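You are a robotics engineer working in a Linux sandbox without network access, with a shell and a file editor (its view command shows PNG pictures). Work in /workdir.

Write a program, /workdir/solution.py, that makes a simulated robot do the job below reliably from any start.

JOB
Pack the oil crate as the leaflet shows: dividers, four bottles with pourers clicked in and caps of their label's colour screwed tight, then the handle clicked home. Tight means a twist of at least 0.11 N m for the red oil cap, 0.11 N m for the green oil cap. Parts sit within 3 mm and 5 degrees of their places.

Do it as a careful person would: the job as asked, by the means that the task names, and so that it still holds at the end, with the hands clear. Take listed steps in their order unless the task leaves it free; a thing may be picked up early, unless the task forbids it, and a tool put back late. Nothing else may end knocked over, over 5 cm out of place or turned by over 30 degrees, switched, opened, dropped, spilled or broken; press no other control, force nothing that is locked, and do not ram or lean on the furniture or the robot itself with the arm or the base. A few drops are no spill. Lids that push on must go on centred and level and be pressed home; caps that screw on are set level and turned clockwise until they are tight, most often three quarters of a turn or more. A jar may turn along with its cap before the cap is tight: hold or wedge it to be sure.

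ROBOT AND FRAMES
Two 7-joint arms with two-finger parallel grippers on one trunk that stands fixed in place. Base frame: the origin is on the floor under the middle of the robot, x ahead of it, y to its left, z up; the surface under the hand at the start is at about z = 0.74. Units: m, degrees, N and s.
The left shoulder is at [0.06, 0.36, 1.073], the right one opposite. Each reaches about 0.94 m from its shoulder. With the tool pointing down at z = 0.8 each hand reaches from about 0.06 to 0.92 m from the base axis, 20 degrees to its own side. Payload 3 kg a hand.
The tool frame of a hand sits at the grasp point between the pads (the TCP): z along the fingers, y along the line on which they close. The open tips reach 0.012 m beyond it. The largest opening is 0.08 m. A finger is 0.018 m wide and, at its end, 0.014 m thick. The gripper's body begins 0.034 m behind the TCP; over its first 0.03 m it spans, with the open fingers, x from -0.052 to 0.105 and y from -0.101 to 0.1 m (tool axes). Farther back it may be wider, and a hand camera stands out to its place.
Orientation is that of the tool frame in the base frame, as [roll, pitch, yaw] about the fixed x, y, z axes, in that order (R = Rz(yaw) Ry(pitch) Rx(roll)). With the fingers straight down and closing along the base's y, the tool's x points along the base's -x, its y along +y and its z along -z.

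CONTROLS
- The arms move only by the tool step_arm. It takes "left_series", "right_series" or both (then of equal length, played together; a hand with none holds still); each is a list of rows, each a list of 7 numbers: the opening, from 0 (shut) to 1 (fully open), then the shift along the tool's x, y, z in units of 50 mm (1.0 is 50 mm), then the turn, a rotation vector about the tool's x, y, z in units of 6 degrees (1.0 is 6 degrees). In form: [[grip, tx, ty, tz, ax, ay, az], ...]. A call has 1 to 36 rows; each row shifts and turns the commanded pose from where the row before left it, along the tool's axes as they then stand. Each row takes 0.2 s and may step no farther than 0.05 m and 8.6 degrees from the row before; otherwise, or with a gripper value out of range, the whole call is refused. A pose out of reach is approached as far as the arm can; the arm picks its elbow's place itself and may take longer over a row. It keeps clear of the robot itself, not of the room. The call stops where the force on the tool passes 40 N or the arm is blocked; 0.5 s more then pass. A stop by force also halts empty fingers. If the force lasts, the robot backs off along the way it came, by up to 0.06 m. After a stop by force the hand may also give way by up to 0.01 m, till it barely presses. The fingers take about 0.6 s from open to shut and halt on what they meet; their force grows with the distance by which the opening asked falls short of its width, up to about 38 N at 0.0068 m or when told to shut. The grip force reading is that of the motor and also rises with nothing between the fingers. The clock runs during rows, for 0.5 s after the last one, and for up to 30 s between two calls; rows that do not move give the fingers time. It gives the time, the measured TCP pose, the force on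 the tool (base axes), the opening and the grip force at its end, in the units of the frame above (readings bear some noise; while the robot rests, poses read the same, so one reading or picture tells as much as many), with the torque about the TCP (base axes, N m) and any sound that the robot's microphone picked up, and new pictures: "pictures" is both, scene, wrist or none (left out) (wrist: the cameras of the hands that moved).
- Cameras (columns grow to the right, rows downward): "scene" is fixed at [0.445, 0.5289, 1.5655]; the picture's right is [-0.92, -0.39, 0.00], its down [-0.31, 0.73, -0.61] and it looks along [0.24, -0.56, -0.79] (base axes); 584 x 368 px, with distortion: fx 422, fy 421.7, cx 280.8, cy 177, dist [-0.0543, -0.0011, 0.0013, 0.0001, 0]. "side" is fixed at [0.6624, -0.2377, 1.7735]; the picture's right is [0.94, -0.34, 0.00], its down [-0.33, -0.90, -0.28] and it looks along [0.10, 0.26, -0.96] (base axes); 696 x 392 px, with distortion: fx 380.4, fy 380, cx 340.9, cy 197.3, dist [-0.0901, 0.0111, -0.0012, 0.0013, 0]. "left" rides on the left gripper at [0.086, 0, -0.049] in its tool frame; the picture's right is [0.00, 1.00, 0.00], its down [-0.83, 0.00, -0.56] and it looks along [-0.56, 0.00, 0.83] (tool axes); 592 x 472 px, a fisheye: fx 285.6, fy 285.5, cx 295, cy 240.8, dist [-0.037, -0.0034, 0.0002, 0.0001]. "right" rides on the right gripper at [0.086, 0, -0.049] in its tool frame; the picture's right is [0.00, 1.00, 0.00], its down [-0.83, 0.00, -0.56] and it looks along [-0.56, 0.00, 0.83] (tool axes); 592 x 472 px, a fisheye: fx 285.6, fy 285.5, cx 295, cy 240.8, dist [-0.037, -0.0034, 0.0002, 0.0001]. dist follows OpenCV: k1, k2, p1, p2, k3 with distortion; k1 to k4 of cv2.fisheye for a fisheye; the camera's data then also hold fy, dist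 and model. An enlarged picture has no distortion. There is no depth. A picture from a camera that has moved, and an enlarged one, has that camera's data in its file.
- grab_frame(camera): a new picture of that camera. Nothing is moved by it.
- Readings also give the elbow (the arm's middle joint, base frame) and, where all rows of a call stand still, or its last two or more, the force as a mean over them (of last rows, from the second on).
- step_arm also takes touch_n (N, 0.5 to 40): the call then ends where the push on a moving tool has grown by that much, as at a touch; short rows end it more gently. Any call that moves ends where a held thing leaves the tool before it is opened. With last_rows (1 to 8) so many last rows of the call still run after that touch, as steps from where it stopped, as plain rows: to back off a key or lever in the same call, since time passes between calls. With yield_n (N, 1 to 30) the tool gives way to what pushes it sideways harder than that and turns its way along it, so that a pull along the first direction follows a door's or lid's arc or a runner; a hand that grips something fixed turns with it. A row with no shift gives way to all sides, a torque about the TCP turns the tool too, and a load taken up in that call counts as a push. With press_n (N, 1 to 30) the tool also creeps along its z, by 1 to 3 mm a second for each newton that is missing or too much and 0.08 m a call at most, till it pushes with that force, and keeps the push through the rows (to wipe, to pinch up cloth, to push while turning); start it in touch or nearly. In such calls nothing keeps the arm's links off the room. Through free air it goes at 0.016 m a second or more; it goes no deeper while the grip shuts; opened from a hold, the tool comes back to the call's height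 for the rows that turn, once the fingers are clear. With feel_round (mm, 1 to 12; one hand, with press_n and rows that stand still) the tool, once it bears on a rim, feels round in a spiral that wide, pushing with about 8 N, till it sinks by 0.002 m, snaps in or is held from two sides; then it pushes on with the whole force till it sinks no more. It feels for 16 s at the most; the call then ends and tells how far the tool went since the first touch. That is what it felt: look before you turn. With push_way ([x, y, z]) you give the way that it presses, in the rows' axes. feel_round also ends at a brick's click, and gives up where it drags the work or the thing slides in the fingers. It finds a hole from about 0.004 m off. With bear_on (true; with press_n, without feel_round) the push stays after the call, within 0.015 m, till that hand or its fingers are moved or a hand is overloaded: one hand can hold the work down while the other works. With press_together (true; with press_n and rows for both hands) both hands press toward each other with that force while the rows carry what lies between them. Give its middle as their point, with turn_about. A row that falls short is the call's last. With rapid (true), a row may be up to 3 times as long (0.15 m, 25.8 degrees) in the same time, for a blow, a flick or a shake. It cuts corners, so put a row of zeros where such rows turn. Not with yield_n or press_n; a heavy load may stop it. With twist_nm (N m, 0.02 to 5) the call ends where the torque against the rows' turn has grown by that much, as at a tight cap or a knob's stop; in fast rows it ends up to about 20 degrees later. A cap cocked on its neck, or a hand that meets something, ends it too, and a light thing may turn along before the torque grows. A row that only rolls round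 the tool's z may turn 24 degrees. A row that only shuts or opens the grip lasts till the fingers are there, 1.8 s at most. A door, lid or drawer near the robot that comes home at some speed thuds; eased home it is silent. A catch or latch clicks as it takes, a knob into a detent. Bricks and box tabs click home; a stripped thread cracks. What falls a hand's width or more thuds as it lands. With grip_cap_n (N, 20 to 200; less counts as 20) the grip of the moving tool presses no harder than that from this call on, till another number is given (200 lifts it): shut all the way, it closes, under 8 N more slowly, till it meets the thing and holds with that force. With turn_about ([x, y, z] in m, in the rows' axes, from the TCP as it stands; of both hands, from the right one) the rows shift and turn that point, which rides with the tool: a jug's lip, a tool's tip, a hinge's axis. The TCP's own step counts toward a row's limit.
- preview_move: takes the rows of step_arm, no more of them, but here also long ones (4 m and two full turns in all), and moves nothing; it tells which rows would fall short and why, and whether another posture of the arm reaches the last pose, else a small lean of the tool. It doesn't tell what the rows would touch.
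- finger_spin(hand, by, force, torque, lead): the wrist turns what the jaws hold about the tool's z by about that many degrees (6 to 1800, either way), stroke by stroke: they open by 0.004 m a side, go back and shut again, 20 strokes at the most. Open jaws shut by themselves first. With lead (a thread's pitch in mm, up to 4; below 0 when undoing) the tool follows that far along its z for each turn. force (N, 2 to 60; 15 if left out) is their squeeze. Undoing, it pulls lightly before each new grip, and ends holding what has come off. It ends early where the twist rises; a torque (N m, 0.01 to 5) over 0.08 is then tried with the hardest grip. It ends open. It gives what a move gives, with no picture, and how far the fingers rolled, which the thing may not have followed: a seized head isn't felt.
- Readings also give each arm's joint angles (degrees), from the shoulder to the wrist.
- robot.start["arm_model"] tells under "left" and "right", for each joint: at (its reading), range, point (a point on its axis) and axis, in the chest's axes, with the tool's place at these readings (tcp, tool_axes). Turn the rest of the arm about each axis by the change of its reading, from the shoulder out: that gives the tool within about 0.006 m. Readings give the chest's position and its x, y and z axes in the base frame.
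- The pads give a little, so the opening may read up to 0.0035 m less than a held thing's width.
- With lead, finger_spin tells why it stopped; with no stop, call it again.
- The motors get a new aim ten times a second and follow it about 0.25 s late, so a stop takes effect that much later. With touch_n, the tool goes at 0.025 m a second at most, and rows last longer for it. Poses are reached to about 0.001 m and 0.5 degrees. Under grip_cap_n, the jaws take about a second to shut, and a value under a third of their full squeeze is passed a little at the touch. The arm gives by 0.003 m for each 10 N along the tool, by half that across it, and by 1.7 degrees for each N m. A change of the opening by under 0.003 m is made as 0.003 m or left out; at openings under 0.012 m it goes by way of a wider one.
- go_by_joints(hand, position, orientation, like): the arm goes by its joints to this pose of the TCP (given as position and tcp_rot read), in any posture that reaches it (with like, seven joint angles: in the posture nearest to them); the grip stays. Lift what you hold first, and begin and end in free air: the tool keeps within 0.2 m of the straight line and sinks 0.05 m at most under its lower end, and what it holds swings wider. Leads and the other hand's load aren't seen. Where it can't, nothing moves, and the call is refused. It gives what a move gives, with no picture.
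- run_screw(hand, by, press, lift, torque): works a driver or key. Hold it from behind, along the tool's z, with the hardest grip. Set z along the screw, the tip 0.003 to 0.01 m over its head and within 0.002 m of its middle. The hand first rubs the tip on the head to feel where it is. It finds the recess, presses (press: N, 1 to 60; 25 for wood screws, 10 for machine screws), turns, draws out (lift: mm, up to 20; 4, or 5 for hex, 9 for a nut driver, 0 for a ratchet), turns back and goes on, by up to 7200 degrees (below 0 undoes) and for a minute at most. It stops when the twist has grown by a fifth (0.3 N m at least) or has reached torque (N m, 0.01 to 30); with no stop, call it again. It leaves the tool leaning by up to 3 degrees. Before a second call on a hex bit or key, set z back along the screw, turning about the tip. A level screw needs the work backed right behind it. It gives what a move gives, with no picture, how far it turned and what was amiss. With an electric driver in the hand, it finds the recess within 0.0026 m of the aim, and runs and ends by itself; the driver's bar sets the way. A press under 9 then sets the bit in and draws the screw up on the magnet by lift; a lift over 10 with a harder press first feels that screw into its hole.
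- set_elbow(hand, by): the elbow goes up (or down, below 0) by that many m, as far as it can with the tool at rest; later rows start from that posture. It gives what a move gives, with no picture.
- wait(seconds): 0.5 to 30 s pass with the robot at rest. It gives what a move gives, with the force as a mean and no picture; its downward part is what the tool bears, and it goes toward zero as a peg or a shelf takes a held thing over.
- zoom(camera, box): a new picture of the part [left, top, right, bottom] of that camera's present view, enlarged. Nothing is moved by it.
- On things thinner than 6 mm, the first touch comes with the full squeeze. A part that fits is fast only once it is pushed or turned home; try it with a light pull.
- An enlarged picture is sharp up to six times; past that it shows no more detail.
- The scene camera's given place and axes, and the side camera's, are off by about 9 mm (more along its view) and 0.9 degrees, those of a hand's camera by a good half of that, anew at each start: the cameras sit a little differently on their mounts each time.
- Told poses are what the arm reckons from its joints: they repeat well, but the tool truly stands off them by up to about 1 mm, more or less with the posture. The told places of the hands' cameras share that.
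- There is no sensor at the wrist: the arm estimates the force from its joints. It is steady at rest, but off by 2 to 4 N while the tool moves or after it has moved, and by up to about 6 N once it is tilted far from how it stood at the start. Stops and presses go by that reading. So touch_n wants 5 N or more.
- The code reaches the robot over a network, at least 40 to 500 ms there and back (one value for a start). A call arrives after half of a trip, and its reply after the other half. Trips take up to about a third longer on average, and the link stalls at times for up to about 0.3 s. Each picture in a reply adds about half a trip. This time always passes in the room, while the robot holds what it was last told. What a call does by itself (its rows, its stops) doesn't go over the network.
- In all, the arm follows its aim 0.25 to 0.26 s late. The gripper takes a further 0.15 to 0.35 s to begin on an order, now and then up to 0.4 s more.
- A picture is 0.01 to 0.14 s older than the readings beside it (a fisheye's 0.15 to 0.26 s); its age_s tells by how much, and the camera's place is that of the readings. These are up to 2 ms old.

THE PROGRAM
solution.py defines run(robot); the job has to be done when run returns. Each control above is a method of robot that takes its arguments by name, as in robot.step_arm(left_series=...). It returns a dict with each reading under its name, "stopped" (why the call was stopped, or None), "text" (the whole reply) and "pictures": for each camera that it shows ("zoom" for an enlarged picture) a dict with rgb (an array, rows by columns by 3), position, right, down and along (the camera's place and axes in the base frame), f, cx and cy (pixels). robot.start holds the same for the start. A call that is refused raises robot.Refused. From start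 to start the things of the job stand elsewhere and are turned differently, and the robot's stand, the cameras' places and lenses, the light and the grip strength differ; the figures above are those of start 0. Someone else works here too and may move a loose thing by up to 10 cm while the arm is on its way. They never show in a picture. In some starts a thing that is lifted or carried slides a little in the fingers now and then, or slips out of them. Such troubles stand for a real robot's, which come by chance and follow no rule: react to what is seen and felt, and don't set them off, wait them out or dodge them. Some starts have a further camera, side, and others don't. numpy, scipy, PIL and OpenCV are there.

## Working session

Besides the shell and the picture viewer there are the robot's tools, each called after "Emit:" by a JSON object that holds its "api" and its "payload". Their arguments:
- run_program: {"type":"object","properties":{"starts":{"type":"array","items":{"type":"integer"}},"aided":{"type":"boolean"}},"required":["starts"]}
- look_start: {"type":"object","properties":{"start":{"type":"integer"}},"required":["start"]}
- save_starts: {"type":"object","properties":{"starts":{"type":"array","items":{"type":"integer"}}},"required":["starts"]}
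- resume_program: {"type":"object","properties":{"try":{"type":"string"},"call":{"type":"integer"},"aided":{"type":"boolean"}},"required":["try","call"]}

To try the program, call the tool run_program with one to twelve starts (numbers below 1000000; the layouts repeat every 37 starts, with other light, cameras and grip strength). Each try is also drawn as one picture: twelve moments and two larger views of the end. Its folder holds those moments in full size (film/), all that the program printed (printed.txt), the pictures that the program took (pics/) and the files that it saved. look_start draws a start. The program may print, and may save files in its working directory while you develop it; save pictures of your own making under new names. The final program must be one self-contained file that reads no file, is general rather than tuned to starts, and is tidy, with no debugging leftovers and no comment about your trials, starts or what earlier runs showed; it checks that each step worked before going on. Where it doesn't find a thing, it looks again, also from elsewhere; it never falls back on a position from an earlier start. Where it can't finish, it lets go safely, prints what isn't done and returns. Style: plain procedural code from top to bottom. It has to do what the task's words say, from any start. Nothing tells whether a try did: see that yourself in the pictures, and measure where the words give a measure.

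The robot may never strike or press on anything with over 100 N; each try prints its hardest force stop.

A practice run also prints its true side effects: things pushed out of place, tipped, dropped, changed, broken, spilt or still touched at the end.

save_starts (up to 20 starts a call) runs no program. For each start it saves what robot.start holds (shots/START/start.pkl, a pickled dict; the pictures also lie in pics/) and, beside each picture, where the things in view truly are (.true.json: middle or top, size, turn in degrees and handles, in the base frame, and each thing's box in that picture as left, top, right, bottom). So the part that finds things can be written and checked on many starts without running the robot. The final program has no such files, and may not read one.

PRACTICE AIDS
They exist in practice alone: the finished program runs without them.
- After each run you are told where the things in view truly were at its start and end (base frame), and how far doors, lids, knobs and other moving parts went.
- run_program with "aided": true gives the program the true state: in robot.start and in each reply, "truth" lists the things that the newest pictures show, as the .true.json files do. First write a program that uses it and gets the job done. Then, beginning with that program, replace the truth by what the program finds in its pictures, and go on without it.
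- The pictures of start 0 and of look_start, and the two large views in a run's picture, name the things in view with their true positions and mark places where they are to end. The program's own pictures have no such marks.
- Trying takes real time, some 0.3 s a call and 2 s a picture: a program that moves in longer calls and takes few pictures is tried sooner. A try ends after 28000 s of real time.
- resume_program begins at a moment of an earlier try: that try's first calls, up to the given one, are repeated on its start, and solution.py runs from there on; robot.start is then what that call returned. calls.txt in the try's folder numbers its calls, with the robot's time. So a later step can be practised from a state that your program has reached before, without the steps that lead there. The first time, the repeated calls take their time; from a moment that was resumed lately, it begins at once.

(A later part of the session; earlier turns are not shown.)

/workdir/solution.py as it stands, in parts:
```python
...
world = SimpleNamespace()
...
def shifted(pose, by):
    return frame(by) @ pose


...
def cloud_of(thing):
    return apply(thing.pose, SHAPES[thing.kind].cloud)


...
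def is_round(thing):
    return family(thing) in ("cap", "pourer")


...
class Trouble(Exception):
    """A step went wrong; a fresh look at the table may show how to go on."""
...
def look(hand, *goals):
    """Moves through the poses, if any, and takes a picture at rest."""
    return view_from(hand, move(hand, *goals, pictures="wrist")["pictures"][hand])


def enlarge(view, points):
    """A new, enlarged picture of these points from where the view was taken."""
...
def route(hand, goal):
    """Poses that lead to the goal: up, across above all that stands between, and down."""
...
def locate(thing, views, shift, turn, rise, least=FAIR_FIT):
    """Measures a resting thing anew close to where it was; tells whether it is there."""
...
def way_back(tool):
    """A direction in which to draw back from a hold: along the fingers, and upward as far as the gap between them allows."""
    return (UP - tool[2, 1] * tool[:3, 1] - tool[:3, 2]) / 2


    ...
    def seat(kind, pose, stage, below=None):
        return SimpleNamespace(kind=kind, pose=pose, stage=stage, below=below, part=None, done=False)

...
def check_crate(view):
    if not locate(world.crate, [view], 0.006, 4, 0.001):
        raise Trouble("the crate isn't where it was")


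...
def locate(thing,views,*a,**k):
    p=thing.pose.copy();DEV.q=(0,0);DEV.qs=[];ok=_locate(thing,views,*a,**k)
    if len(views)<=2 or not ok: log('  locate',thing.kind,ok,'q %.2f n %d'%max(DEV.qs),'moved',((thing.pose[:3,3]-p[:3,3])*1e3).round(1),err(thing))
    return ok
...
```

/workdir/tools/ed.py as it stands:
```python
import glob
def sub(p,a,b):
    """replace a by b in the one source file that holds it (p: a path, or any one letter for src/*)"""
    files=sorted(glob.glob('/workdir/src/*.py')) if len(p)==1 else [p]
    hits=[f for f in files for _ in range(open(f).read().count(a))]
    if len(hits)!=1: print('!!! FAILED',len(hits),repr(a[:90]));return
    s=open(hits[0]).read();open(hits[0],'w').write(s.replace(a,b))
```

```bash
cd /workdir && cat src/i_job.py
```

```text
# ---------------------------------------------------------------- taking and putting

NOTHING = np.zeros((1, 3))


def way_back(tool):
    """A direction in which to draw back from a hold: along the fingers, and upward as far as the gap between them allows."""
    return (UP - tool[2, 1] * tool[:3, 1] - tool[:3, 2]) / 2


def close_on(plan, back):
    """Brings the open fingers over the last stretch to a thing, and shuts them on it."""
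    hand, thing = plan.hand, plan.thing
    pick = thing.pose @ plan.hold @ plan.lean
    move_exactly(hand, shifted(pick, back))
    if feel(hand, -back, 8):
        raise Trouble(f"the hand met something on its way to the {thing.kind}")
    set_opening(hand, 0)
    if abs(width_of(hand) - plan.width) > plan.slack:
        raise Trouble(f"the fingers didn't close well on the {thing.kind}")
    miss = inverse(tool_of(hand)) @ pick
    thing.grip = frame(miss[:3, 3] * (1, 0, 1), turn_of(miss) * (0, 1, 0)) @ inverse(plan.hold)
    thing.holder, world.held_width[hand] = hand, plan.width


def pick_up(plan):
    hand, thing = plan.hand, plan.thing
    make_way_for(hand)
    world.failed_picks.append((hand, plan.pick))
    world.opening[hand] = min(plan.width + GRIP_PLAY[family(thing)], FULL_OPENING)
    views = [look(hand, *route(hand, shifted(plan.pick, 0.04 * way_back(plan.pick))))]
    if is_round(thing):
        views = [enlarge(views[0], cloud_of(thing))]
    if not locate(thing, views, 0.008, 6, 0.0003):
        raise Trouble(f"the {thing.kind} isn't where it was")
    thing.origin = thing.pose
    close_on(plan, 0.028 * way_back(plan.pick))
    world.failed_picks.pop()


def pass_on(plan):
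    """Holds a pinched thing out to the other hand, which takes it by its top; the hand that ends up empty draws back."""
    giver, hand, thing = plan.passing.hand, plan.hand, plan.thing
    lift(giver, 0.025)
    views = [look(giver, *route(giver, plan.meeting @ plan.passing.hold))]
    world.busy.add(hand)
    world.opening[hand] = plan.width + GRIP_PLAY[family(thing)]
    try:
        for back in (0.12, 0.05):
            if not measure_grip(thing, views + [look(hand, thing.pose @ plan.hold @ frame((0, 0, -back)))], "pinch"):
                raise Trouble(f"the {thing.kind} can't be made out in the fingers")
        close_on(plan, -0.028 * (thing.pose @ plan.hold)[:3, 2])
    finally:
        for empty in filter(lambda either: not held_by(either), HANDS):
            set_opening(empty, width_of(empty) + RELEASE_PLAY)
            move(empty, world.aim[empty] @ frame((0, 0, -0.08)), stride=0.02)
    make_way_for(hand)


def take(plan):
    pick_up(plan.passing or plan)
    if plan.passing:
        pass_on(plan)


def let_go(hand, thing, pose):
    """Opens the fingers around a thing that now rests at this pose, and draws back."""
    thing.holder = None
    relocate(thing, pose)
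    set_opening(hand, world.held_width[hand] + RELEASE_PLAY)
    move(hand, shifted(world.aim[hand], 0.045 * way_back(world.aim[hand])), stride=0.02)


def set_down(plan):
    """Carries the held thing to a free place and stands it there, or as nearly as the hand can."""
    hand, thing, righted = plan.hand, plan.thing, is_toppled(plan.thing)
    lift(hand, 0.025)
    view = look(hand, *route(hand, shifted(plan.put, 0.012 * UP)))
    if righted:
        lowest = min(cloud_of(thing)[:, 2].min(), apply(tool_of(hand), HAND_CORNERS)[:, 2].min() - 0.001)
        feel(hand, (level_at(plan.target[:3, 3]) + 0.0005 - lowest) * UP, 6)
        let_go(hand, thing, thing.pose)
        inspect(thing)
        return
    if family(thing) in GRIP_RANGES and measure_grip(thing, [view, enlarge(view, cloud_of(thing))]):
        move(hand, shifted(plan.target @ inverse(thing.grip), 0.008 * UP))
    feel(hand, -0.02 * UP, 6)
    let_go(hand, thing, plan.target)
    if not locate(thing, [look(hand)], 0.008, 8, 0.0003):
        raise Trouble(f"the {thing.kind} doesn't stand where it was put")


def free_places(thing, needed):
    """Poses at which a loose thing can stand clear of the points that are needed for other work, best first."""
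    model = SHAPES[thing.kind]
    radius = np.linalg.norm(model.cloud[:, :2], axis=1).max() + 0.02 * is_toppled(thing)
    spots = thing.pose[:3, 3] + grid(span(0.5, 0.01), span(0.5, 0.01), [0])
    spots = spots[(room_at(spots) > radius + 0.005) & (from_shoulders(spots).min(0) < 0.78)]

    def distance_to(points):
        return cKDTree(points[:, :2]).query(spots[:, :2])[0] - radius

    others = distance_to(np.vstack([cloud_of(other) for other in world.things if other is not thing]))
    wanted = distance_to(np.vstack([cloud_of(other) for other in world.things if family(other) in ("crate", "divider", "handle")]))
    cost = 3 * np.linalg.norm(spots - thing.pose[:3, 3], axis=1) + ramp(others, 0.04, 0.01) + ramp(wanted, 0.11, 0.04)
    cost += 2 * ramp(from_shoulders(spots).min(0), 0.72, 0.78)
    if is_toppled(thing):
        cost += 3 * ramp(others, 0.1, 0.01) + ramp(room_at(spots), 0.06, 0.03)
    cost[(others < 0.01) | (distance_to(needed[needed[:, 2] < TRAY + model.high[2] + 0.01]) < 0.018)] = np.inf
    while cost.min(initial=np.inf) < np.inf:
        best = spots[cost.argmin()]
        yield upright(*best[:2], level_at(best))
        cost[np.linalg.norm(spots - best, axis=1) < 0.035] = np.inf


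def room_to_pick(plan):
    first = plan.passing or plan
    return apply(first.pick, hand_points(first.width + GRIP_PLAY[family(plan.thing)], 0.008))


def can_take(plan):
    """Asks the robot whether its arms can do a pick and the put that follows."""
    first = plan.passing or plan
    make_way_for(first.hand)
    ways = {first.hand: route(first.hand, first.pick)}
    for step in (plan.passing, plan) if plan.passing else ():
        ways.setdefault(step.hand, []).append(plan.meeting @ step.hold)
    ways[plan.hand] += [shifted(plan.put, 0.1 * UP), plan.put]
    return all(can_reach(hand, *poses) for hand, poses in ways.items())


def park(thing, needed=NOTHING, depth=0):
    """Stands a loose thing somewhere clear of the points that are needed for other work; tells whether anything was moved."""
    for ways_to_hold in (holds, rough_holds) if is_round(thing) else (holds,):
        options = all_pick_options(thing, ways_to_hold)[:4 if is_round(thing) else 12]
        unblocked = [option for option in options if not option.blockers]
        if options and not unblocked and depth < 2:
            if any(park(other, np.vstack([needed, room_to_pick(options[0])]), depth + 1) for other in options[0].blockers):
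                return True
        for place in free_places(thing, needed) if unblocked else ():
            plan = plan_move(unblocked, turned_alike(place, 20))
            if plan and not plan.blockers and can_take(plan):
                take(plan)
                set_down(plan)
                return True
    return False


def clear_way(plan, needed=NOTHING):
    """Parks one of the things that stand in the way of a plan; tells whether it could."""
    needed = np.vstack([needed, room_to_pick(plan), apply(plan.put, hand_points(plan.width + RELEASE_PLAY, 0.008))])
    return any(park(thing, needed) for thing in sorted(plan.blockers, key=lambda thing: -SHAPES[thing.kind].high[2]))


def slide_clear(thing):
    """Does one step toward sliding a fallen part to where it can be pinched; tells whether it could."""
    plan = plan_slide(thing)
    if not plan or plan.blockers:
        return plan and clear_way(plan, plan.swept)
    hand = plan.hand
    make_way_for(hand)
    world.failed_picks.append((hand, plan.pick))
    world.opening[hand] = 0
    if not locate(thing, [look(hand, *route(hand, shifted(plan.pick, 0.04 * UP)))], 0.008, 6, 0.0003):
        raise Trouble(f"the {thing.kind} isn't where it was")
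    feel(hand, -0.055 * UP, 6)
    play({hand: still(hand, 2) + rows_through(hand, [shifted(world.aim[hand], plan.way)], 0.005)}, press_n=8)
    thing.pose = plan.end.pose
    look_over_table()
    return True


# ---------------------------------------------------------------- getting ready

LONGEST_DRAW = 0.045
CRATE_FOOTPRINT = np.vstack([grid(span(0.06, 0.01), span(0.06, 0.01), [0]), grid([-0.071, 0.071], span(0.015, 0.015), [0])])


def stand_up_toppled():
    """Does one step toward standing up the small parts that lie; tells whether a step was done."""
    return any(park(thing) for thing in world.things if is_toppled(thing))


def draw_tray_closer():
    """If the far divider is out of reach, draws its tray a little closer by the near one; tells whether a step was done."""
    dividers = sorted((thing for thing in world.things if thing.kind == "divider" and not thing.seat), key=lambda thing: thing.pose[0, 3])
    if len(dividers) < 2 or world.tray_drawn:
        return False
    near, far = dividers
    toward = heading(180 + wrap(yaw_of(near.pose) + 90, 180))
    picks = [far.pose @ way.hold @ way.lean for way in holds(far) if way.cost < 2.3]
    way = next((way for way in np.arange(0, LONGEST_DRAW, 0.002) for pick in picks
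                if spare_reach("left", shifted(pick, way * toward)) > 0.006), LONGEST_DRAW)
    if way < 0.003:
        return False
    way = min(way + 0.01, LONGEST_DRAW)
    plan = plan_move(all_pick_options(near), [shifted(near.pose, way * toward)], [far])
    if not plan:
        return False
    tray = min(world.trays, key=lambda tray: apart(tray, near.pose))
    swept = apply(shifted(tray, way * toward), grid(*[span(half, 0.005) for half in TRAY_HALF + 0.01], [0]))
    swept = swept[off_tray(swept) > 0]
    plan.blockers |= {thing for thing in world.things if can_park(thing) and off_tray(middle_of(thing)) > 0
                      and cKDTree(swept[:, :2]).query(cloud_of(thing)[:, :2])[0].min() < 0.004}
    if plan.blockers:
        return clear_way(plan, swept)
    take(plan)
    world.tray_drawn = True
    world.stands = [(shifted(pose, way * toward) if apart(pose, near.pose) < 0.1 else pose, *size) for pose, *size in world.stands]
    move(plan.hand, plan.put, stride=0.002)
    let_go(plan.hand, near, plan.target)
    for thing in world.things:
        if thing is not near and (abs(apply(inverse(tray), middle_of(thing))[:2]) < TRAY_HALF).all():
            thing.pose = shifted(thing.pose, way * toward)
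    look_over_table()
    return True


def farther_shoulder(places):
    return from_shoulders(places).max(0)


def loose_things():
    return [thing for thing in world.things if thing is not world.crate and not thing.seat]


def gaps_to_crate(pose):
    """How far each loose thing would be from the crate at this pose."""
    local = apply(inverse(pose), [middle_of(thing) for thing in loose_things()])
    return (abs(local[:, :2]) - (0.07, 0.06)).max(1) - [1.2 * SHAPES[thing.kind].high[1] for thing in loose_things()]


def bring_crate_closer():
    """Does one step toward standing the crate where both hands reach all of it; tells whether one was needed."""
    crate = world.crate
    now = farther_shoulder(crate.pose[:3, 3])
    if now < 0.75 or any(seat.part and seat.kind != "divider" for seat in world.seats):
        return False
    places = crate.pose[:3, 3] + grid(span(0.25, 0.01), span(0.25, 0.01), [0])
    places = places[(room_at(places) > 0.06) & (off_tray(places) > 0) & (farther_shoulder(places) < now - 0.015)]
    choices = []
    for place in places:
        for turn in span(45, 15):
            target = upright(*place[:2], TABLE, yaw_of(crate.pose) + turn)
            room = room_at(apply(target, CRATE_FOOTPRINT)).min()
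            if room > 0.005:
                gaps = gaps_to_crate(target)
                cost = 120 * max(0, farther_shoulder(place) - 0.73) + abs(turn) / 60 + ramp(room, 0.02, 0.005)
                cost += 2 * apart(target, crate.pose) + (2 * (gaps < 0.01) + ramp(gaps, 0.035, 0.01)).sum()
                choices.append((cost, target, {thing for thing, gap in zip(loose_things(), gaps) if gap < 0.01}))
    options = all_pick_options(crate)
    for cost, target, in_the_way in sorted(choices, key=lambda choice: choice[0])[:20]:
        plan = plan_move(options, [target], in_the_way)
        if plan and all(map(can_park, in_the_way)) and cost < 120 * (now - 0.73):
            plan.blockers |= in_the_way
            if plan.blockers:
                return clear_way(plan, apply(target, CRATE_FOOTPRINT))
            take(plan)
            set_down(plan)
            return True
    return False


def cost_of_drag(way):
    """How badly the crate would stand after a straight drag; infinite if something is in its way."""
    poses = [shifted(world.crate.pose, part * way) for part in np.linspace(0, 1, 5)]
    rooms = np.array([room_at(apply(pose, CRATE_FOOTPRINT)).min() for pose in poses])
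    gaps = np.array([gaps_to_crate(pose) for pose in poses])
    if (rooms < min(rooms[0], 0.005)).any() or rooms[-1] == 0 or (gaps < gaps[0].clip(max=0.008)).any():
        return np.inf
    return 120 * max(0, farther_shoulder(poses[-1][:3, 3]) - 0.75) + 5 * ramp(gaps[-1], 0.06, 0).sum() + 10 * np.linalg.norm(way)


def drag_crate():
    """Drags the loaded crate by an uncapped bottle, into reach and away from loose parts; tells whether it could."""
    packed = [thing for thing in world.things if thing not in loose_things()]
    bottles = [seat.below.below.part for seat in world.seats if "cap" in seat.kind and not seat.part]
    options = {bottle: all_pick_options(bottle) for bottle in bottles if bottle}
    ways = sorted(grid(span(0.12, 0.01), span(0.12, 0.01), [0]), key=cost_of_drag)
    for way in [way for way in ways[:30] if cost_of_drag(way) < cost_of_drag(0 * way) - 1]:
        plans = [plan_move([option for option in own if abs(option.pick[:3, 1] @ way) > 0.8 * np.linalg.norm(way)],
                           [shifted(bottle.pose, way)], packed) for bottle, own in options.items()]
        plans = [plan for plan in plans if plan and not plan.blockers]
        if plans:
            plan = min(plans, key=lambda plan: plan.cost - 1000 * way @ (plan.pick - world.crate.pose)[:3, 3])
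            take(plan)
            plan.thing.holder = None
            move(plan.hand, shifted(world.aim[plan.hand], way), stride=0.004)
            let_go(plan.hand, world.crate, shifted(world.crate.pose, way))
            look_over_table()
            return True
    return False


# ---------------------------------------------------------------- packing

# For each family: how far above its seat it begins to go in, from how much higher the seat is looked at,
# how far above the seat it may come to rest before it is made fast, and how often it is tried.
ENTRY = {"divider": 0.058, "bottle": 0.058, "pourer": 0.008, "cap": 0.0145, "handle": 0.024}
LOOK_FROM = {"divider": 0.02, "bottle": 0.015, "pourer": 0.022, "cap": 0.036, "handle": 0.015}
RESTS_WITHIN = {"divider": 0.003, "bottle": 0.004, "pourer": 0.005, "cap": 0.0115, "handle": 0.007}
ATTEMPTS = {"divider": 4, "bottle": 4, "pourer": 6, "cap": 8, "handle": 4}

# Where the attempts aim, in the tool's axes, from the measured place.
FEELING_ROUND = np.array([(0, 0), (1.2, 0), (-1.2, 0), (0, 0), (0, 1), (0, -1), (2.4, 0), (-2.4, 0)]) / 1000

# A part that has gone in this deep is let go and looked at: it may have slid in the fingers and be home already.
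SURELY_IN = 0.036

# In N m: well above the 0.11 that counts as tight.
CAP_TWIST = 0.28


def make_seats():
    """Where each part belongs, in the order of the leaflet: in the crate's axes, or in those of the part below."""
    def seat(kind, pose, stage, below=None):
        return SimpleNamespace(kind=kind, pose=pose, stage=stage, below=below, part=None, done=False)

    seats = [seat("divider", upright(0, 0, 0.008), 0), seat("divider", upright(0, 0, 0.064, 90) @ frame(turn=(180, 0, 0)), 1)]
    for x in (-0.02725, 0.02725):
        for y, colour in ((-0.02725, "green"), (0.02725, "red")):
            bottle = seat(colour + " bottle", upright(x, y, 0.008), 2)
            pourer = seat("pourer", upright(0, 0, 0.12), 3, bottle)
            seats += [bottle, pourer, seat(colour + " cap", upright(0, 0, -0.004), 4, pourer)]
    return sorted(seats + [seat("handle", upright(0, 0, 0.036), 5)], key=lambda seat: seat.stage)


def plan_packing(seats):
    """The cheapest way to fill one of the seats, or to go on with a part that is in its seat but not yet fast."""
    plans = []
    for thing in world.things:
        fitting = [seat for seat in seats if seat.kind == thing.kind and (seat.part is thing or not (seat.part or thing.seat))]
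        for hand in HANDS if fitting and not is_toppled(thing) else ():
            options = pick_options(hand, thing)
            for seat in fitting:
                beneath = [parent_of(seat), parent_of(seat.below)] if seat.below else []
                plan = plan_move(options, turned_alike(seat_pose(seat), 15 if is_round(thing) else 180), beneath)
                if plan:
                    plan.seat, plan.turn = seat, inverse(seat_pose(seat)) @ plan.target
                    plans.append(plan)
    return min(plans, key=lambda plan: plan.cost + 0.5 * (plan.hand not in world.busy), default=None)


def aim_of(plan):
    """The tool pose that brings the held part to its seat, as both were last measured."""
    return seat_pose(plan.seat) @ plan.turn @ inverse(plan.thing.grip)


def check_crate(view):
    if not locate(world.crate, [view], 0.006, 4, 0.001):
        raise Trouble("the crate isn't where it was")


def measure_both(plan, view):
    """Measures the held part and its seat in the same pictures, so that the camera's errors cancel."""
    thing, parent = plan.thing, parent_of(plan.seat)
    check_crate(view)
    if family(thing) not in GRIP_RANGES:
        return
    views = [view, enlarge(view, np.vstack([cloud_of(thing), cloud_in(plan.seat)]))]
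    if not measure_grip(thing, views):
        raise Trouble(f"the {thing.kind} can't be made out in the fingers")
    if parent is not world.crate:
        relocate(parent, shifted(parent.pose, seat_pose(parent.seat)[:3, 3] - parent.pose[:3, 3]))
        locate(parent, views, 0.0025, 2, 0.0001)


def height_over(hand, goal):
    return tool_of(hand)[2, 3] - goal[2, 3]


def nudge_down(hand, goal, height):
    """Pushes lightly toward a height over the goal, and wiggles if that is resisted; tells whether the tool got there."""
    move_to = shifted(goal, height * UP)
    play({hand: rows_through(hand, [move_to], 0.003)})
    if is_held_up(hand):
        wiggle(hand)
    return not is_held_up(hand)


def push_down(hand, goal, rests_within):
    """Feels down toward the goal, with a wiggle where the part sticks; tells whether it got there."""
    for _ in range(6):
        feel(hand, -(height_over(hand, goal) + 0.008) * UP, 6)
        if height_over(hand, goal) < rests_within:
            return True
        if not nudge_down(hand, goal, height_over(hand, goal) - 0.003):
            break
    return False


def ease_in(hand, goal, entry, rests_within):
    """Lowers the held part into a narrow place; tells whether it went all the way."""
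    if family(held_by(hand)) == "cap":
        feel(hand, -(height_over(hand, goal) + 0.002) * UP, 6)
        return height_over(hand, goal) < rests_within
    if feel(hand, (entry + 0.004 - height_over(hand, goal)) * UP, 8):
        return False
    return (all(nudge_down(hand, goal, max(entry - depth, rests_within)) for depth in (0.003, 0.006))
            and push_down(hand, goal, rests_within))


def lower_into_seat(plan):
    hand, kind = plan.hand, family(plan.thing)
    over = (ENTRY[kind] + LOOK_FROM[kind]) * UP
    packed = np.vstack([cloud_of(thing) for thing in world.things if thing.seat or thing is world.crate])
    lift(hand, 0.025)
    clear = shifted(aim_of(plan), (packed[:, 2].max() + 0.03 - cloud_in(plan.seat)[:, 2].min()) * UP)
    check_crate(look(hand, *route(hand, within_reach(hand, clear))))
    for aside in FEELING_ROUND[:ATTEMPTS[kind]]:
        measure_both(plan, look(hand, *route_down(hand, shifted(aim_of(plan), over))))
        goal = aim_of(plan) @ frame((*aside, 0))
        move_exactly(hand, shifted(goal, over))
        if ease_in(hand, goal, ENTRY[kind], RESTS_WITHIN[kind]) or height_over(hand, goal) < ENTRY[kind] - SURELY_IN:
            return
        move(hand, shifted(goal, over), stride=0.02)
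    raise Trouble(f"the {plan.thing.kind} won't go in")


def click_home(hand):
    """Presses the held part into its seat; tells whether it was heard to click."""
    return any("snap" in play({hand: still(hand, 10)}, press_n=30)["text"] for _ in range(2))


def twists_hard(hand, turn):
    """Turns the gripped cap slowly, bearing down on it so that the crate stays put; tells whether the twist rose."""
    reply = play({hand: still(hand, 3) + turning(hand, 3, turn // 3)}, press_n=20, twist_nm=CAP_TWIST)
    return "torque" in (reply["stopped"] or "")


def screw_tight(hand):
    """Runs the held cap down its three turns of thread; tells whether it was found tight twice at one angle.

    The bottle turns along till it wedges in its cell, so it is turned back toward the middle of that play.
    """
    x, y, _ = world.aim[hand][:3, 3]
    play({hand: turning(hand, 7, 4)}, press_n=5)
    held_by(hand).holder = None
    call("finger_spin", hand=hand, by=930, torque=CAP_TWIST, lead=3)
    for _ in range(5):
        place = vec(x, y, tool_of(hand)[2, 3])
        set_opening(hand, GRIP_WIDTH["cap"] + RELEASE_PLAY)
        move(hand, tool_pose(place, middle_yaw(hand, place) + 50))
        set_opening(hand, 0)
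        if twists_hard(hand, 99):
            play({hand: turning(hand, -1.5, 2)})
            if twists_hard(hand, 12):
                play({hand: turning(hand, -1.5, 2)})
                return True
    return False


def is_home(hand, seat):
    """Looks at a part that was just let go; tells whether it sits right in its seat."""
    view = look(hand)
    if family(seat.part) == "divider":
        place, (yaw, _) = world.aim[hand][:3, 3] + 0.045 * UP, angles_of(hand, world.aim[hand])
        across = tool_pose(place, yaw + np.copysign(70, middle_yaw(hand, place) - yaw))
        views = [view, look(hand, *route(hand, across))]
    else:
        views = [view, enlarge(view, cloud_of(seat.part))]
    if family(seat.part) == "cap":
        about_cap = frame(tool_of(hand)[:3, 3])
        relocate(world.crate, fit_pose(world.crate, [view], (0.003, 0.003, 0, 0, 0, 24), (0.003, 0.003, 0.0005, 0, 0, 4), about_cap)[0])
    if not (locate(world.crate, [view], 0.006, 4, 0.001) and locate(seat.part, views, 0.004, 4, 0.003)):
        raise Trouble(f"the {seat.kind} isn't seen in its place")
    miss = middle_of(seat.part) - apply(seat_pose(seat), SHAPES[seat.kind].middle)
    if np.linalg.norm(miss[:2]) > 0.005 or miss[2] > 0.003:
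        return False
    relocate(seat.part, shifted(seat.part.pose, -miss[2] * UP))
    return True


def pack(plan):
    hand, thing, seat = plan.hand, plan.thing, plan.seat
    again = seat.part is thing
    take(plan)
    if not again:
        lower_into_seat(plan)
        thing.seat, seat.part = seat, thing
    if family(thing) == "cap":
        fast = tilt_of(tool_of(hand)) > 178.5 and screw_tight(hand)
    elif family(thing) in ("pourer", "handle"):
        fast = click_home(hand) or again
    else:
        fast = not again or push_down(hand, aim_of(plan), RESTS_WITHIN[family(thing)])
    height = 0 if fast else max(0, height_over(hand, aim_of(plan)))
    let_go(hand, thing, shifted(seat_pose(seat) @ plan.turn, height * UP))
    seat.done = is_home(hand, seat) and fast
    if again and not seat.done:
        raise Trouble(f"the {thing.kind} isn't fast in its place")


def make_packable(thing):
    """Does one step toward bringing a loose part to where it can be taken for packing; tells whether it could."""
    if has_fallen(thing):
        return can_park(thing) and park(thing) or slide_clear(thing)
    return can_park(thing) and not is_toppled(thing) and not all_pick_options(thing) and park(thing)


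def work_on(seats):
    """Does the next thing that brings one of these seats closer to being done."""
    if stand_up_toppled() or draw_tray_closer() or bring_crate_closer():
        return
    plan = plan_packing([seat for seat in seats if seat.part] or seats)
    if plan and not plan.blockers:
        pack(plan)
    elif not (plan and clear_way(plan) or any(map(make_packable, world.things)) or drag_crate()):
        raise Trouble(f"no way is found to pack a {seats[0].kind}")


def put_back(thing):
    """Returns a held thing to where it was taken; if it was turned upright since, it is stood on a free place."""
    hand, around = thing.holder, obstacles()
    rest = resting(thing.kind, (180 * (thing.grip[2, 2] > 0), 0, 0))
    targets = [thing.origin]
    if tilt_of(thing.origin @ inverse(thing.grip)) < 180 - STEEPEST_LEAN:
        targets = [target @ rest for place in free_places(thing, NOTHING) for target in turned_alike(place, 30)]
    target = min(targets, key=lambda target: round(min(99, rate(hand, target @ inverse(thing.grip), world.held_width[hand], around)[0])))
    goal, entry = target @ inverse(thing.grip), STANDS[thing.kind][1] - 0.005 if thing.kind in STANDS else 0.002
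    make_way_for(hand)
    move(hand, *route(hand, shifted(goal, (entry + 0.03) * UP)))
    ease_in(hand, goal, entry, 0.002)
    let_go(hand, thing, target)


def free_hands():
    for hand in HANDS:
        if held_by(hand):
            put_back(held_by(hand))
        elif world.opening[hand] == 0:
            set_opening(hand, width_of(hand) + RELEASE_PLAY)


def clear_hands():
    for hand in HANDS:
        send_home(hand)


# ---------------------------------------------------------------- the whole job

MOST_STEPS = 90
MOST_TROUBLES = 10


def begin(robot):
    world.robot, world.reading = robot, dict(robot.start)
    world.aim = {hand: tool_of(hand) for hand in HANDS}
    world.mount = {hand: NOMINAL_MOUNT for hand in HANDS}
    world.wood = {hand: np.zeros(3, np.float32) for hand in HANDS}
    world.opening = {hand: FULL_OPENING for hand in HANDS}
    world.held_width, world.busy = {}, set()
    world.things, world.trays, world.stands, world.crate = [], [], [], None
    world.fixtures, world.tray_drawn, world.failed_picks = NOTHING, False, []
    world.seats = make_seats()


def run(robot):
    begin(robot)
    must_look, troubles = True, 0
    for _ in range(MOST_STEPS):
        if not open_seats() or troubles == MOST_TROUBLES:
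            break
        try:
            if must_look:
                free_hands()
                look_over_table()
            must_look = False
            work_on(open_seats())
        except (Trouble, robot.Refused) as trouble:
            print(f"Trouble: {trouble}.")
            must_look, troubles = True, troubles + 1
    for last_step in (free_hands, free_hands, clear_hands):
        try:
            last_step()
        except (Trouble, robot.Refused) as trouble:
            print(f"Trouble: {trouble}.")
    undone = [seat.kind for seat in world.seats if not seat.done]
    print("Not done: " + ", ".join(undone) + "." if undone else "The crate is packed.")
```

```bash
cd /workdir && cat src/e_table.py src/h_look.py
```

```text
# ---------------------------------------------------------------- the table and its trays

TRAY_HALF = vec(0.15, 0.125)

# Half sizes and heights of the stands in which some parts come.
STANDS = {"divider": ((0.04, 0.012), 0.017), "handle": ((0.076, 0.018), 0.03)}


def find_trays(views, cells):
    dark = layer(views, cells, "tray", TABLE + 0.008)[0]
    reach = span(0.23, CELL)
    points = grid(reach, reach, [0.0])
    yaws, scores = np.arange(-15, 16, 1.5), []
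    for yaw in yaws:
        outside = (abs(apply(upright(0, 0, 0, -yaw), points)[:, :2]) - TRAY_HALF).max(1).reshape(len(reach), -1)
        kernel = (-np.sign(outside) * (abs(outside) < 0.02)).astype(np.float32)
        scores.append(cv2.filter2D(dark, -1, kernel / kernel.clip(0).sum(), borderType=cv2.BORDER_CONSTANT))
    scores, trays = np.array(scores), []
    for _ in range(2):
        turn, *place = np.unravel_index(scores.argmax(), scores.shape)
        if scores.max() < 0.3:
            break
        trays.append(upright(*cells[tuple(place)][:2], TABLE, yaws[turn]))
        scores[:, np.linalg.norm(cells - cells[tuple(place)], axis=2) < 0.24] = 0
    return trays


def off_tray(points):
    """Level distance from the nearest tray's outline; below zero on a tray."""
    distances = [(abs(apply(inverse(tray), points)[..., :2]) - TRAY_HALF).max(-1) for tray in world.trays]
    return np.min(distances + [np.ones(points.shape[:-1])], axis=0)


def level_at(points):
    return np.where(off_tray(points) < 0, TRAY, TABLE)[()]


def room_at(points):
    """How far the level surface goes on around each point."""
    return sample(world.room, (points[..., 1::-1] - (AREA[1][0], AREA[0][0])) / CELL)


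def map_table(views):
    """Maps where there is level room, and what stands in the hands' way besides the parts."""
    cells = cells_of(AREA)
    outside = off_tray(cells)
    xs, ys = cells[..., 0], cells[..., 1]
    across = (ys[0] > ys[outside < 0].min() - 0.14) & (ys[0] < ys[outside < 0].max() + 0.14)
    wood = layer(views, cells, "table", TABLE)[0]
    profile = np.median((wood + layer(views, cells, "bright", TABLE)[0])[:, across], axis=1)
    front = xs[2:-2, 0][np.argmax((profile[4:] - profile[:-4]) * (abs(xs[2:-2, 0] - xs[outside < 0].min() + 0.08) < 0.075))]

    parts = np.vstack([cloud_of(thing) for thing in world.things])
    near_part = cKDTree(parts[:, :2]).query(cells[..., :2], distance_upper_bound=0.03)[0] < 0.03
    strange = ((wood < 0.3) & (outside > 0.006) & ~near_part & (xs > front)).astype(np.uint8)
    strange = cv2.blur(strange.astype(np.float32), (21, 21)) > 0.5
    heights = np.minimum(0.01 + 1.2 * CELL * np.cumsum(strange, axis=0), 0.22) * strange
    heights[(outside > -0.012) & (outside < 0.002)] = 0.012
    for pose, half, height in world.stands:
        heights[(abs(apply(inverse(pose), cells)[..., :2]) < half).all(-1)] = height

    level = (heights == 0) & (xs > front) & (xs < xs[outside < 0].max()) & across
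    world.room = cv2.distanceTransform(np.pad(level, 1).astype(np.uint8), cv2.DIST_L2, 5)[1:-1, 1:-1] * CELL
    world.fixtures = (cells + (TABLE + heights)[..., None] * UP)[::4, ::4][heights[::4, ::4] > 0]


# ---------------------------------------------------------------- keeping track of things

# Poses of the right hand for looking over the table (x, y, yaw, lean); the left hand mirrors them.
SURVEY = [(0.66, -0.34, -75, (0, 0, 0)), (0.60, -0.32, 0, (0, 15, 0)), (0.80, -0.32, 0, (0, -12, 0)),
          (0.70, -0.28, 80, (15, 0, 0)), (0.76, -0.32, 170, (0, 0, 0))]

# How far a held thing is searched for, and how far it is likely to be, from where it was: shifts and turns in the tool's axes.
# A held divider is seen only edge-on, which tells too little.
GRIP_RANGES = {"bottle": (0, 0, 0.003, 3, 8, 6), "pourer": (0.003, 0, 0.002, 0, 12, 0), "cap": (0.003, 0, 0, 0, 10, 0),
               "handle": (0.006, 0, 0, 8, 5, 0), "pinch": (0.006, 0, 0.003, 8, 10, 0)}
GRIP_SPREADS = {"bottle": (0.001, 0.0003, 0.001, 1, 2, 3), "pourer": (0.001, 0.0003, 0.001, 1, 3, 0),
                "cap": (0.001, 0.0003, 0.0002, 1, 3, 0), "handle": (0.002, 0.0003, 0.001, 4, 2, 0.5),
                "pinch": (0.003, 0.0005, 0.002, 3, 4, 1)}


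def survey(attempt):
    """Pictures of the table from both hands; each further attempt takes them from other places."""
    aside = 0.06 * heading(137 * attempt) * (attempt > 0)
    views = []
    for x, y, yaw, lean in SURVEY:
        goals = {"right": tool_pose(vec(x, y, 1.03) + aside, yaw, lean),
                 "left": tool_pose(vec(x, -0.14 - y, 1.03) + aside, -yaw, vec(*lean) * (-1, 1, 1))}
        series = {hand: rows_through(hand, [within_reach(hand, goals[hand])], 0.045) + still(hand, 2) for hand in HANDS}
        pictures = play(series, "wrist")["pictures"]
        views += [view_from(hand, pictures[hand]) for hand in HANDS]
    return views


def parent_of(seat):
    return seat.below.part if seat.below else world.crate


def seat_pose(seat):
    return parent_of(seat).pose @ seat.pose


def cloud_in(seat):
    return apply(seat_pose(seat), SHAPES[seat.kind].cloud)


def open_seats():
    """The seats of the present step that still need work."""
    seats = [seat for seat in world.seats if not seat.done]
    return [seat for seat in seats if seat.stage == seats[0].stage]


def relocate(thing, pose):
    """Notes a thing's new pose, and that of all that is packed in it."""
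    change = pose @ inverse(thing.pose)
    for other in world.things:
        if other.seat and parent_of(other.seat) is thing:
            relocate(other, change @ other.pose)
    thing.pose = pose


def forget(thing):
    world.things.remove(thing)
    if thing.seat:
        thing.seat.part = None


def put_on_level(thing):
    """Sets the height of a loose thing by the surface on which it rests."""
    points = cloud_of(thing)
    lowest = points[:, 2].min()
    gap = level_at(points[points[:, 2] < lowest + 0.002].mean(0)) - lowest
    if abs(gap) < (0.008 if is_round(thing) else 0.004):
        relocate(thing, shifted(thing.pose, gap * UP))


def locate(thing, views, shift, turn, rise, least=FAIR_FIT):
    """Measures a resting thing anew close to where it was; tells whether it is there."""
    pose, quality = fit_resting(thing, views, shift, turn, rise)
    if quality < CLEAR_FIT[family(thing)] and not thing.seat:
        pose, quality = max((pose, quality + 0.03), fit_resting(thing, views, 2.5 * shift, 2.5 * turn, rise), key=lambda fit: fit[1])
    if quality > least[family(thing)]:
        relocate(thing, pose)
    return quality > least[family(thing)]


def measure_grip(thing, views, sort=None):
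    """Measures how a thing sits in the fingers; tells whether it was seen."""
    ranges, spreads, before = vec(*GRIP_RANGES[sort or family(thing)]), vec(*GRIP_SPREADS[sort or family(thing)]), thing.grip

    def fit_from(slide):
        thing.grip = slide @ before
        grip, quality, count = fit_pose(thing, views, ranges, spreads, np.eye(4))
        return quality * min(1, count / 20), grip

    quality, grip = fit_from(np.eye(4))
    if quality < max(0.56, CLEAR_FIT[family(thing)]):
        ranges[2], spreads[[0, 2]] = 0.003, 0.002
        asides = [0] if ranges[0] else span(0.005, 0.005)
        slides = [frame((aside, 0, sunk), (0, pitch, 0)) for aside, sunk, pitch in grid(asides, 0.005 + span(0.01, 0.005), span(14, 14))]
        quality, grip = max([(quality + 0.1, grip), *map(fit_from, slides)], key=lambda fit: fit[0])
    thing.grip = grip if quality > 0.45 else before
    thing.pose = tool_of(thing.holder) @ thing.grip
    return quality > 0.45


def calibrate(views):
    """Finds out how the hand cameras sit and see, and finds the crate on the way."""
    own = {hand: [view for view in views if view.hand == hand] for hand in HANDS}
    for hand in HANDS:
        calibrate_on_fingers(hand, own[hand])
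        measure_wood(hand, own[hand])
    if find_missing(views, "crate"):
        world.crate = world.things[0]
        for hand in HANDS:
            calibrate_on_crate(hand, own[hand])


def find_crate_again(views, area):
    """Looks for a crate that has been moved, with all that is in it; tells whether it was found."""
    crate, things = world.crate, world.things
    world.things = [thing for thing in things if thing.holder]
    found = find_missing(views, "crate", area)
    world.things = things
    if found:
        turn = wrap(yaw_of(found[0].pose) - yaw_of(crate.pose), 180)
        relocate(crate, upright(*found[0].pose[:3, 3], yaw_of(crate.pose) + turn))
    return bool(found) and locate(crate, nearest_views(crate, views, 4), 0.004, 3, 0.002)


def has_strayed(hand, limit=60):
    """Tells of an empty arm whether its elbow has wandered far from the usual posture, in which it reads truest."""
    return abs(world.reading[hand + "_joint angles"][2]) > limit and not held_by(hand)


def send_home(hand):
    move(hand, *route(hand, tool_pose(HOME[hand], 0)))
    if has_strayed(hand, 25):
        with suppress(world.robot.Refused):
            call("go_by_joints", hand=hand, position=list(HOME[hand]), orientation=[180, 0, 180], like=USUAL_POSTURE)


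def make_way_for(hand):
    for either in HANDS:
        if has_strayed(either) or either in world.busy - {hand}:
            send_home(either)
    world.busy = {hand}


def inspect(thing, earlier_views=()):
    """Looks closely, from two sides, at how a thing rests near its place."""
    place = middle_of(thing)
    hand = "left" if place[1] > -0.05 else "right"
    make_way_for(hand)
    world.opening[hand] = FULL_OPENING
    views = []
    for turn in (-50, 50):
        poses = [within_reach(hand, tool_pose(place + rise * UP, middle_yaw(hand, place) + turn)) for rise in np.arange(0.06, 0.25, 0.02)]
        ratings = [rate(hand, pose, FULL_OPENING, obstacles()) for pose in poses]
        pose = next((pose for pose, (cost, blockers) in zip(poses, ratings) if cost < 2 and not blockers), poses[-1])
        views.append(look(hand, *route(hand, pose)))
    forget(thing)
    known, area = len(world.things), around(place, 0.06 + SHAPES[thing.kind].high[2] / 2)
    if is_round(thing):
        find_missing(views, thing.kind, area)
    else:
        views += earlier_views
        accept([(thing, fit_freely(thing, nearest_views(thing, views, 5))), *fallen_fits(views, thing.kind, area)], GOOD_FIT)
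    if len(world.things) == known:
        raise Trouble(f"the {thing.kind} can't be made out")
    put_on_level(world.things[known])


def find_in_seat(seat, views):
    """Looks whether a missing part has dropped into this seat."""
    thing, fits = Thing(seat.kind, None, seat=seat), []
    for height in (0, 0.005, 0.01, 0.015):
        thing.pose = shifted(seat_pose(seat), height * UP)
        fits.append(fit_resting(thing, nearest_views(thing, views, 4), 0.002, 2, 0.003))
    thing.pose, quality = max(fits, key=lambda fit: fit[1])
    if quality > GOOD_FIT[family(thing)]:
        seat.part = thing
        world.things.append(thing)


def tell_dividers_apart(views):
    """Settles which way up the standing dividers are; where their slots hardly show, they are as the open seats want them."""
    dividers = [thing for thing in world.things if thing.kind == "divider" and not thing.seat and slant_of(thing.pose) < 20]
    wanted = {tilt_of(seat.pose) > 90 for seat in world.seats if seat.kind == "divider" and not seat.part}
    fits = []
    for divider in dividers:
        fits.append([])
        for pose in (divider.pose, turned_in_place("divider", divider.pose, (180, 0, 0))):
            divider.pose = pose
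            fits[-1].append(fit_resting(divider, nearest_views(divider, views, 8), 0, 0))

    def merit(choice):
        return sum(quality for _, quality in choice) + 0.05 * len(wanted & {tilt_of(pose) > 90 for pose, _ in choice})

    for divider, (pose, _) in zip(dividers, max(product(*fits), key=merit)):
        divider.pose = pose


def take_stock(views):
    """Brings the list of things up to date; returns the kinds that are still missing."""
    world.trays = find_trays(views, cells_of(AREA)) or world.trays
    if not locate(world.crate, nearest_views(world.crate, views, 4), 0.008, 8, 0.002) and not find_crate_again(views, AREA):
        return ["crate"]
    unsure = []
    for thing in world.things:
        if thing is not world.crate and not (thing.seat and thing.seat.done):
            if not locate(thing, nearest_views(thing, views, 4), 0.008, 8, 0.002, FAIR_FIT if thing.seat else CLEAR_FIT):
                unsure.append(thing)
    for thing in unsure:
        forget(thing)
    for seat in open_seats():
        if not seat.part and missing_count(seat.kind):
            find_in_seat(seat, views)
    for kind in COUNTS:
        find_missing(views, kind, hints=[thing.pose for thing in unsure if thing.kind == kind])
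    tell_dividers_apart(views)
    for thing in world.things:
        if not thing.seat:
            put_on_level(thing)
    return [kind for kind in COUNTS if missing_count(kind)]


def look_over_table():
    for hand in HANDS:
        world.opening[hand] = FULL_OPENING
        lift(hand, max(0, 1.03 - tool_of(hand)[2, 3]))
    for hand in filter(has_strayed, HANDS):
        send_home(hand)
    world.busy = set(HANDS)
    for attempt in range(4):
        views = survey(attempt)
        if not world.crate:
            calibrate(views)
        missing = take_stock(views) if world.crate else ["crate"]
        if not missing:
            break
    else:
        raise Trouble("can't find: " + ", ".join(missing))
    if not world.stands:
        world.stands = [(thing.pose.copy(), *STANDS[thing.kind]) for thing in world.things if thing.kind in STANDS]
    map_table(views)
    for thing in list(world.things):
        if not thing.seat and (is_toppled(thing) or slant_of(thing.pose) > (12 if thing.kind == "divider" else 0.1) and not is_round(thing)):
            inspect(thing, views)
```

```bash
cd /workdir && PYTHONPATH=tools python - <<'E'
from ed import sub
sub('i', '''    views = [look(hand, *route(hand, shifted(plan.pick, 0.04 * way_back(plan.pick))))]
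    if is_round(thing):
        views = [enlarge(views[0], cloud_of(thing))]
    if not locate(thing, views, 0.008, 6, 0.0003):
''', '''    view = look(hand, *route(hand, shifted(plan.pick, 0.04 * way_back(plan.pick))))
    if thing.seat and thing.seat.done:
        check_crate(view)
    elif not locate(thing, [enlarge(view, cloud_of(thing)) if is_round(thing) else view], 0.008, 6, 0.0003):
''')
sub('i', '''def check_crate(view):
    if not locate(world.crate, [view], 0.006, 4, 0.001):
        raise Trouble("the crate isn't where it was")


''', '')
sub('h', '''def measure_grip(thing''', '''def check_crate(view):
    if not locate(world.crate, [view], 0.006, 4, 0.001):
        raise Trouble("the crate isn't where it was")


def measure_grip(thing''')
E
cat dev/x13.py; cat build.py; cat runs/055_start86/solution.py | tail -60 | head -80 | grep -n "resume\|RESUME" ; head -3 runs/055_start86/calls.txt; head -5 runs/055_start86/log.txt
```

```text
# puts a small part against the loaded crate first, then lets the program cope
_w13=work_on
def work_on(seats):
    g=globals()
    if seats[0].stage==FORCE_STAGE and not getattr(DEV,'flipped',0) and sum(s.done for s in world.seats if s.stage==FORCE_STAGE)==3:
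        DEV.flipped=1;t=[x for x in loose_things() if x.kind==seats[0].kind][0];c=world.crate;r=SHAPES[t.kind].high[1]
        for side in sorted(range(0,360,90),key=lambda s:heading(yaw_of(c.pose)+s)[0]):
            d=heading(yaw_of(c.pose)+side);e=heading(yaw_of(c.pose)+side+90);p=c.pose[:3,3]+(.06+r+.045)*d+.035*e
            if room_at(p[None])[0]<r+.003: continue
            plan=plan_move(all_pick_options(t),turned_alike(upright(*p[:2],TABLE),20))
            if plan and not plan.blockers: break
        take(plan);set_down(plan);real=cost_of_drag;want=d*(d@(t.pose[:3,3]-c.pose[:3,3])-.06-r-.006)
        g['cost_of_drag']=lambda w:200*np.linalg.norm(w-want);log('FORCED',want);drag_crate();g['cost_of_drag']=real;log('FORCED gaps',gaps_to_crate(c.pose).min());return
    _w13(seats)
FORCE_STAGE=3
"""build.py [dev] [stop=N] [resume=TRY:CALL] [relook] [extra files...]: concatenates src/*.py (and dev files) into solution.py"""
import glob,sys,base64
text=''.join(open(f).read() for f in sorted(glob.glob('/workdir/src/[a-z]_*.py')))
for a in sys.argv[1:]:
    if a.startswith('stop='): text+='\nSTOP_STAGE=%s\n'%a[5:]
    if a=='relook': text+='\nRELOOK=True\n'
    if a.startswith('resume='):
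        t,n=a[7:].split(':');text+='\nRESUME=(%d,%r)\n'%(int(n),base64.b64encode(open('/workdir/runs/%s/state%04d.pkl'%(t,int(n)),'rb').read()))
if 'dev' in sys.argv: text+='\n\n'+open('/workdir/dev/hook.py').read()
for f in sys.argv[1:]:
    if f.endswith('.py'): text+='\n\n'+open(f).read()
open('/workdir/solution.py','w').write(text)
compile(text,'solution.py','exec');print(len(text.split('\n')),'lines')
1 0.9 s step_arm
2 1.9 s step_arm
3 5.2 s step_arm
231 504s STOCK missing [] []
231 504s TAKE left pourer [0.616, 0.231, 0.772] yaw -90 lean 0 -> table [0.585, -0.017, 0.766] yaw -30 lean 0 cost 1.5
234 518s   locate pourer True q 0.90 n 109 moved [ 0.9 -0.8  0.1] err [0.6 0.  0.6] yaw 0.0 tilt 0.0/0
236 522s     l  {'touch_n': 8} [0.6171, 0.2299, 0.772] [179.7, 0.0, 89.7] F [-1.1, 1.0, 0.0] w 0.0269 []
237 524s   width 0.0115 J l [3.3, 34.2, 9.0, 120.7, -11.7, 25.6, -69.0]
```

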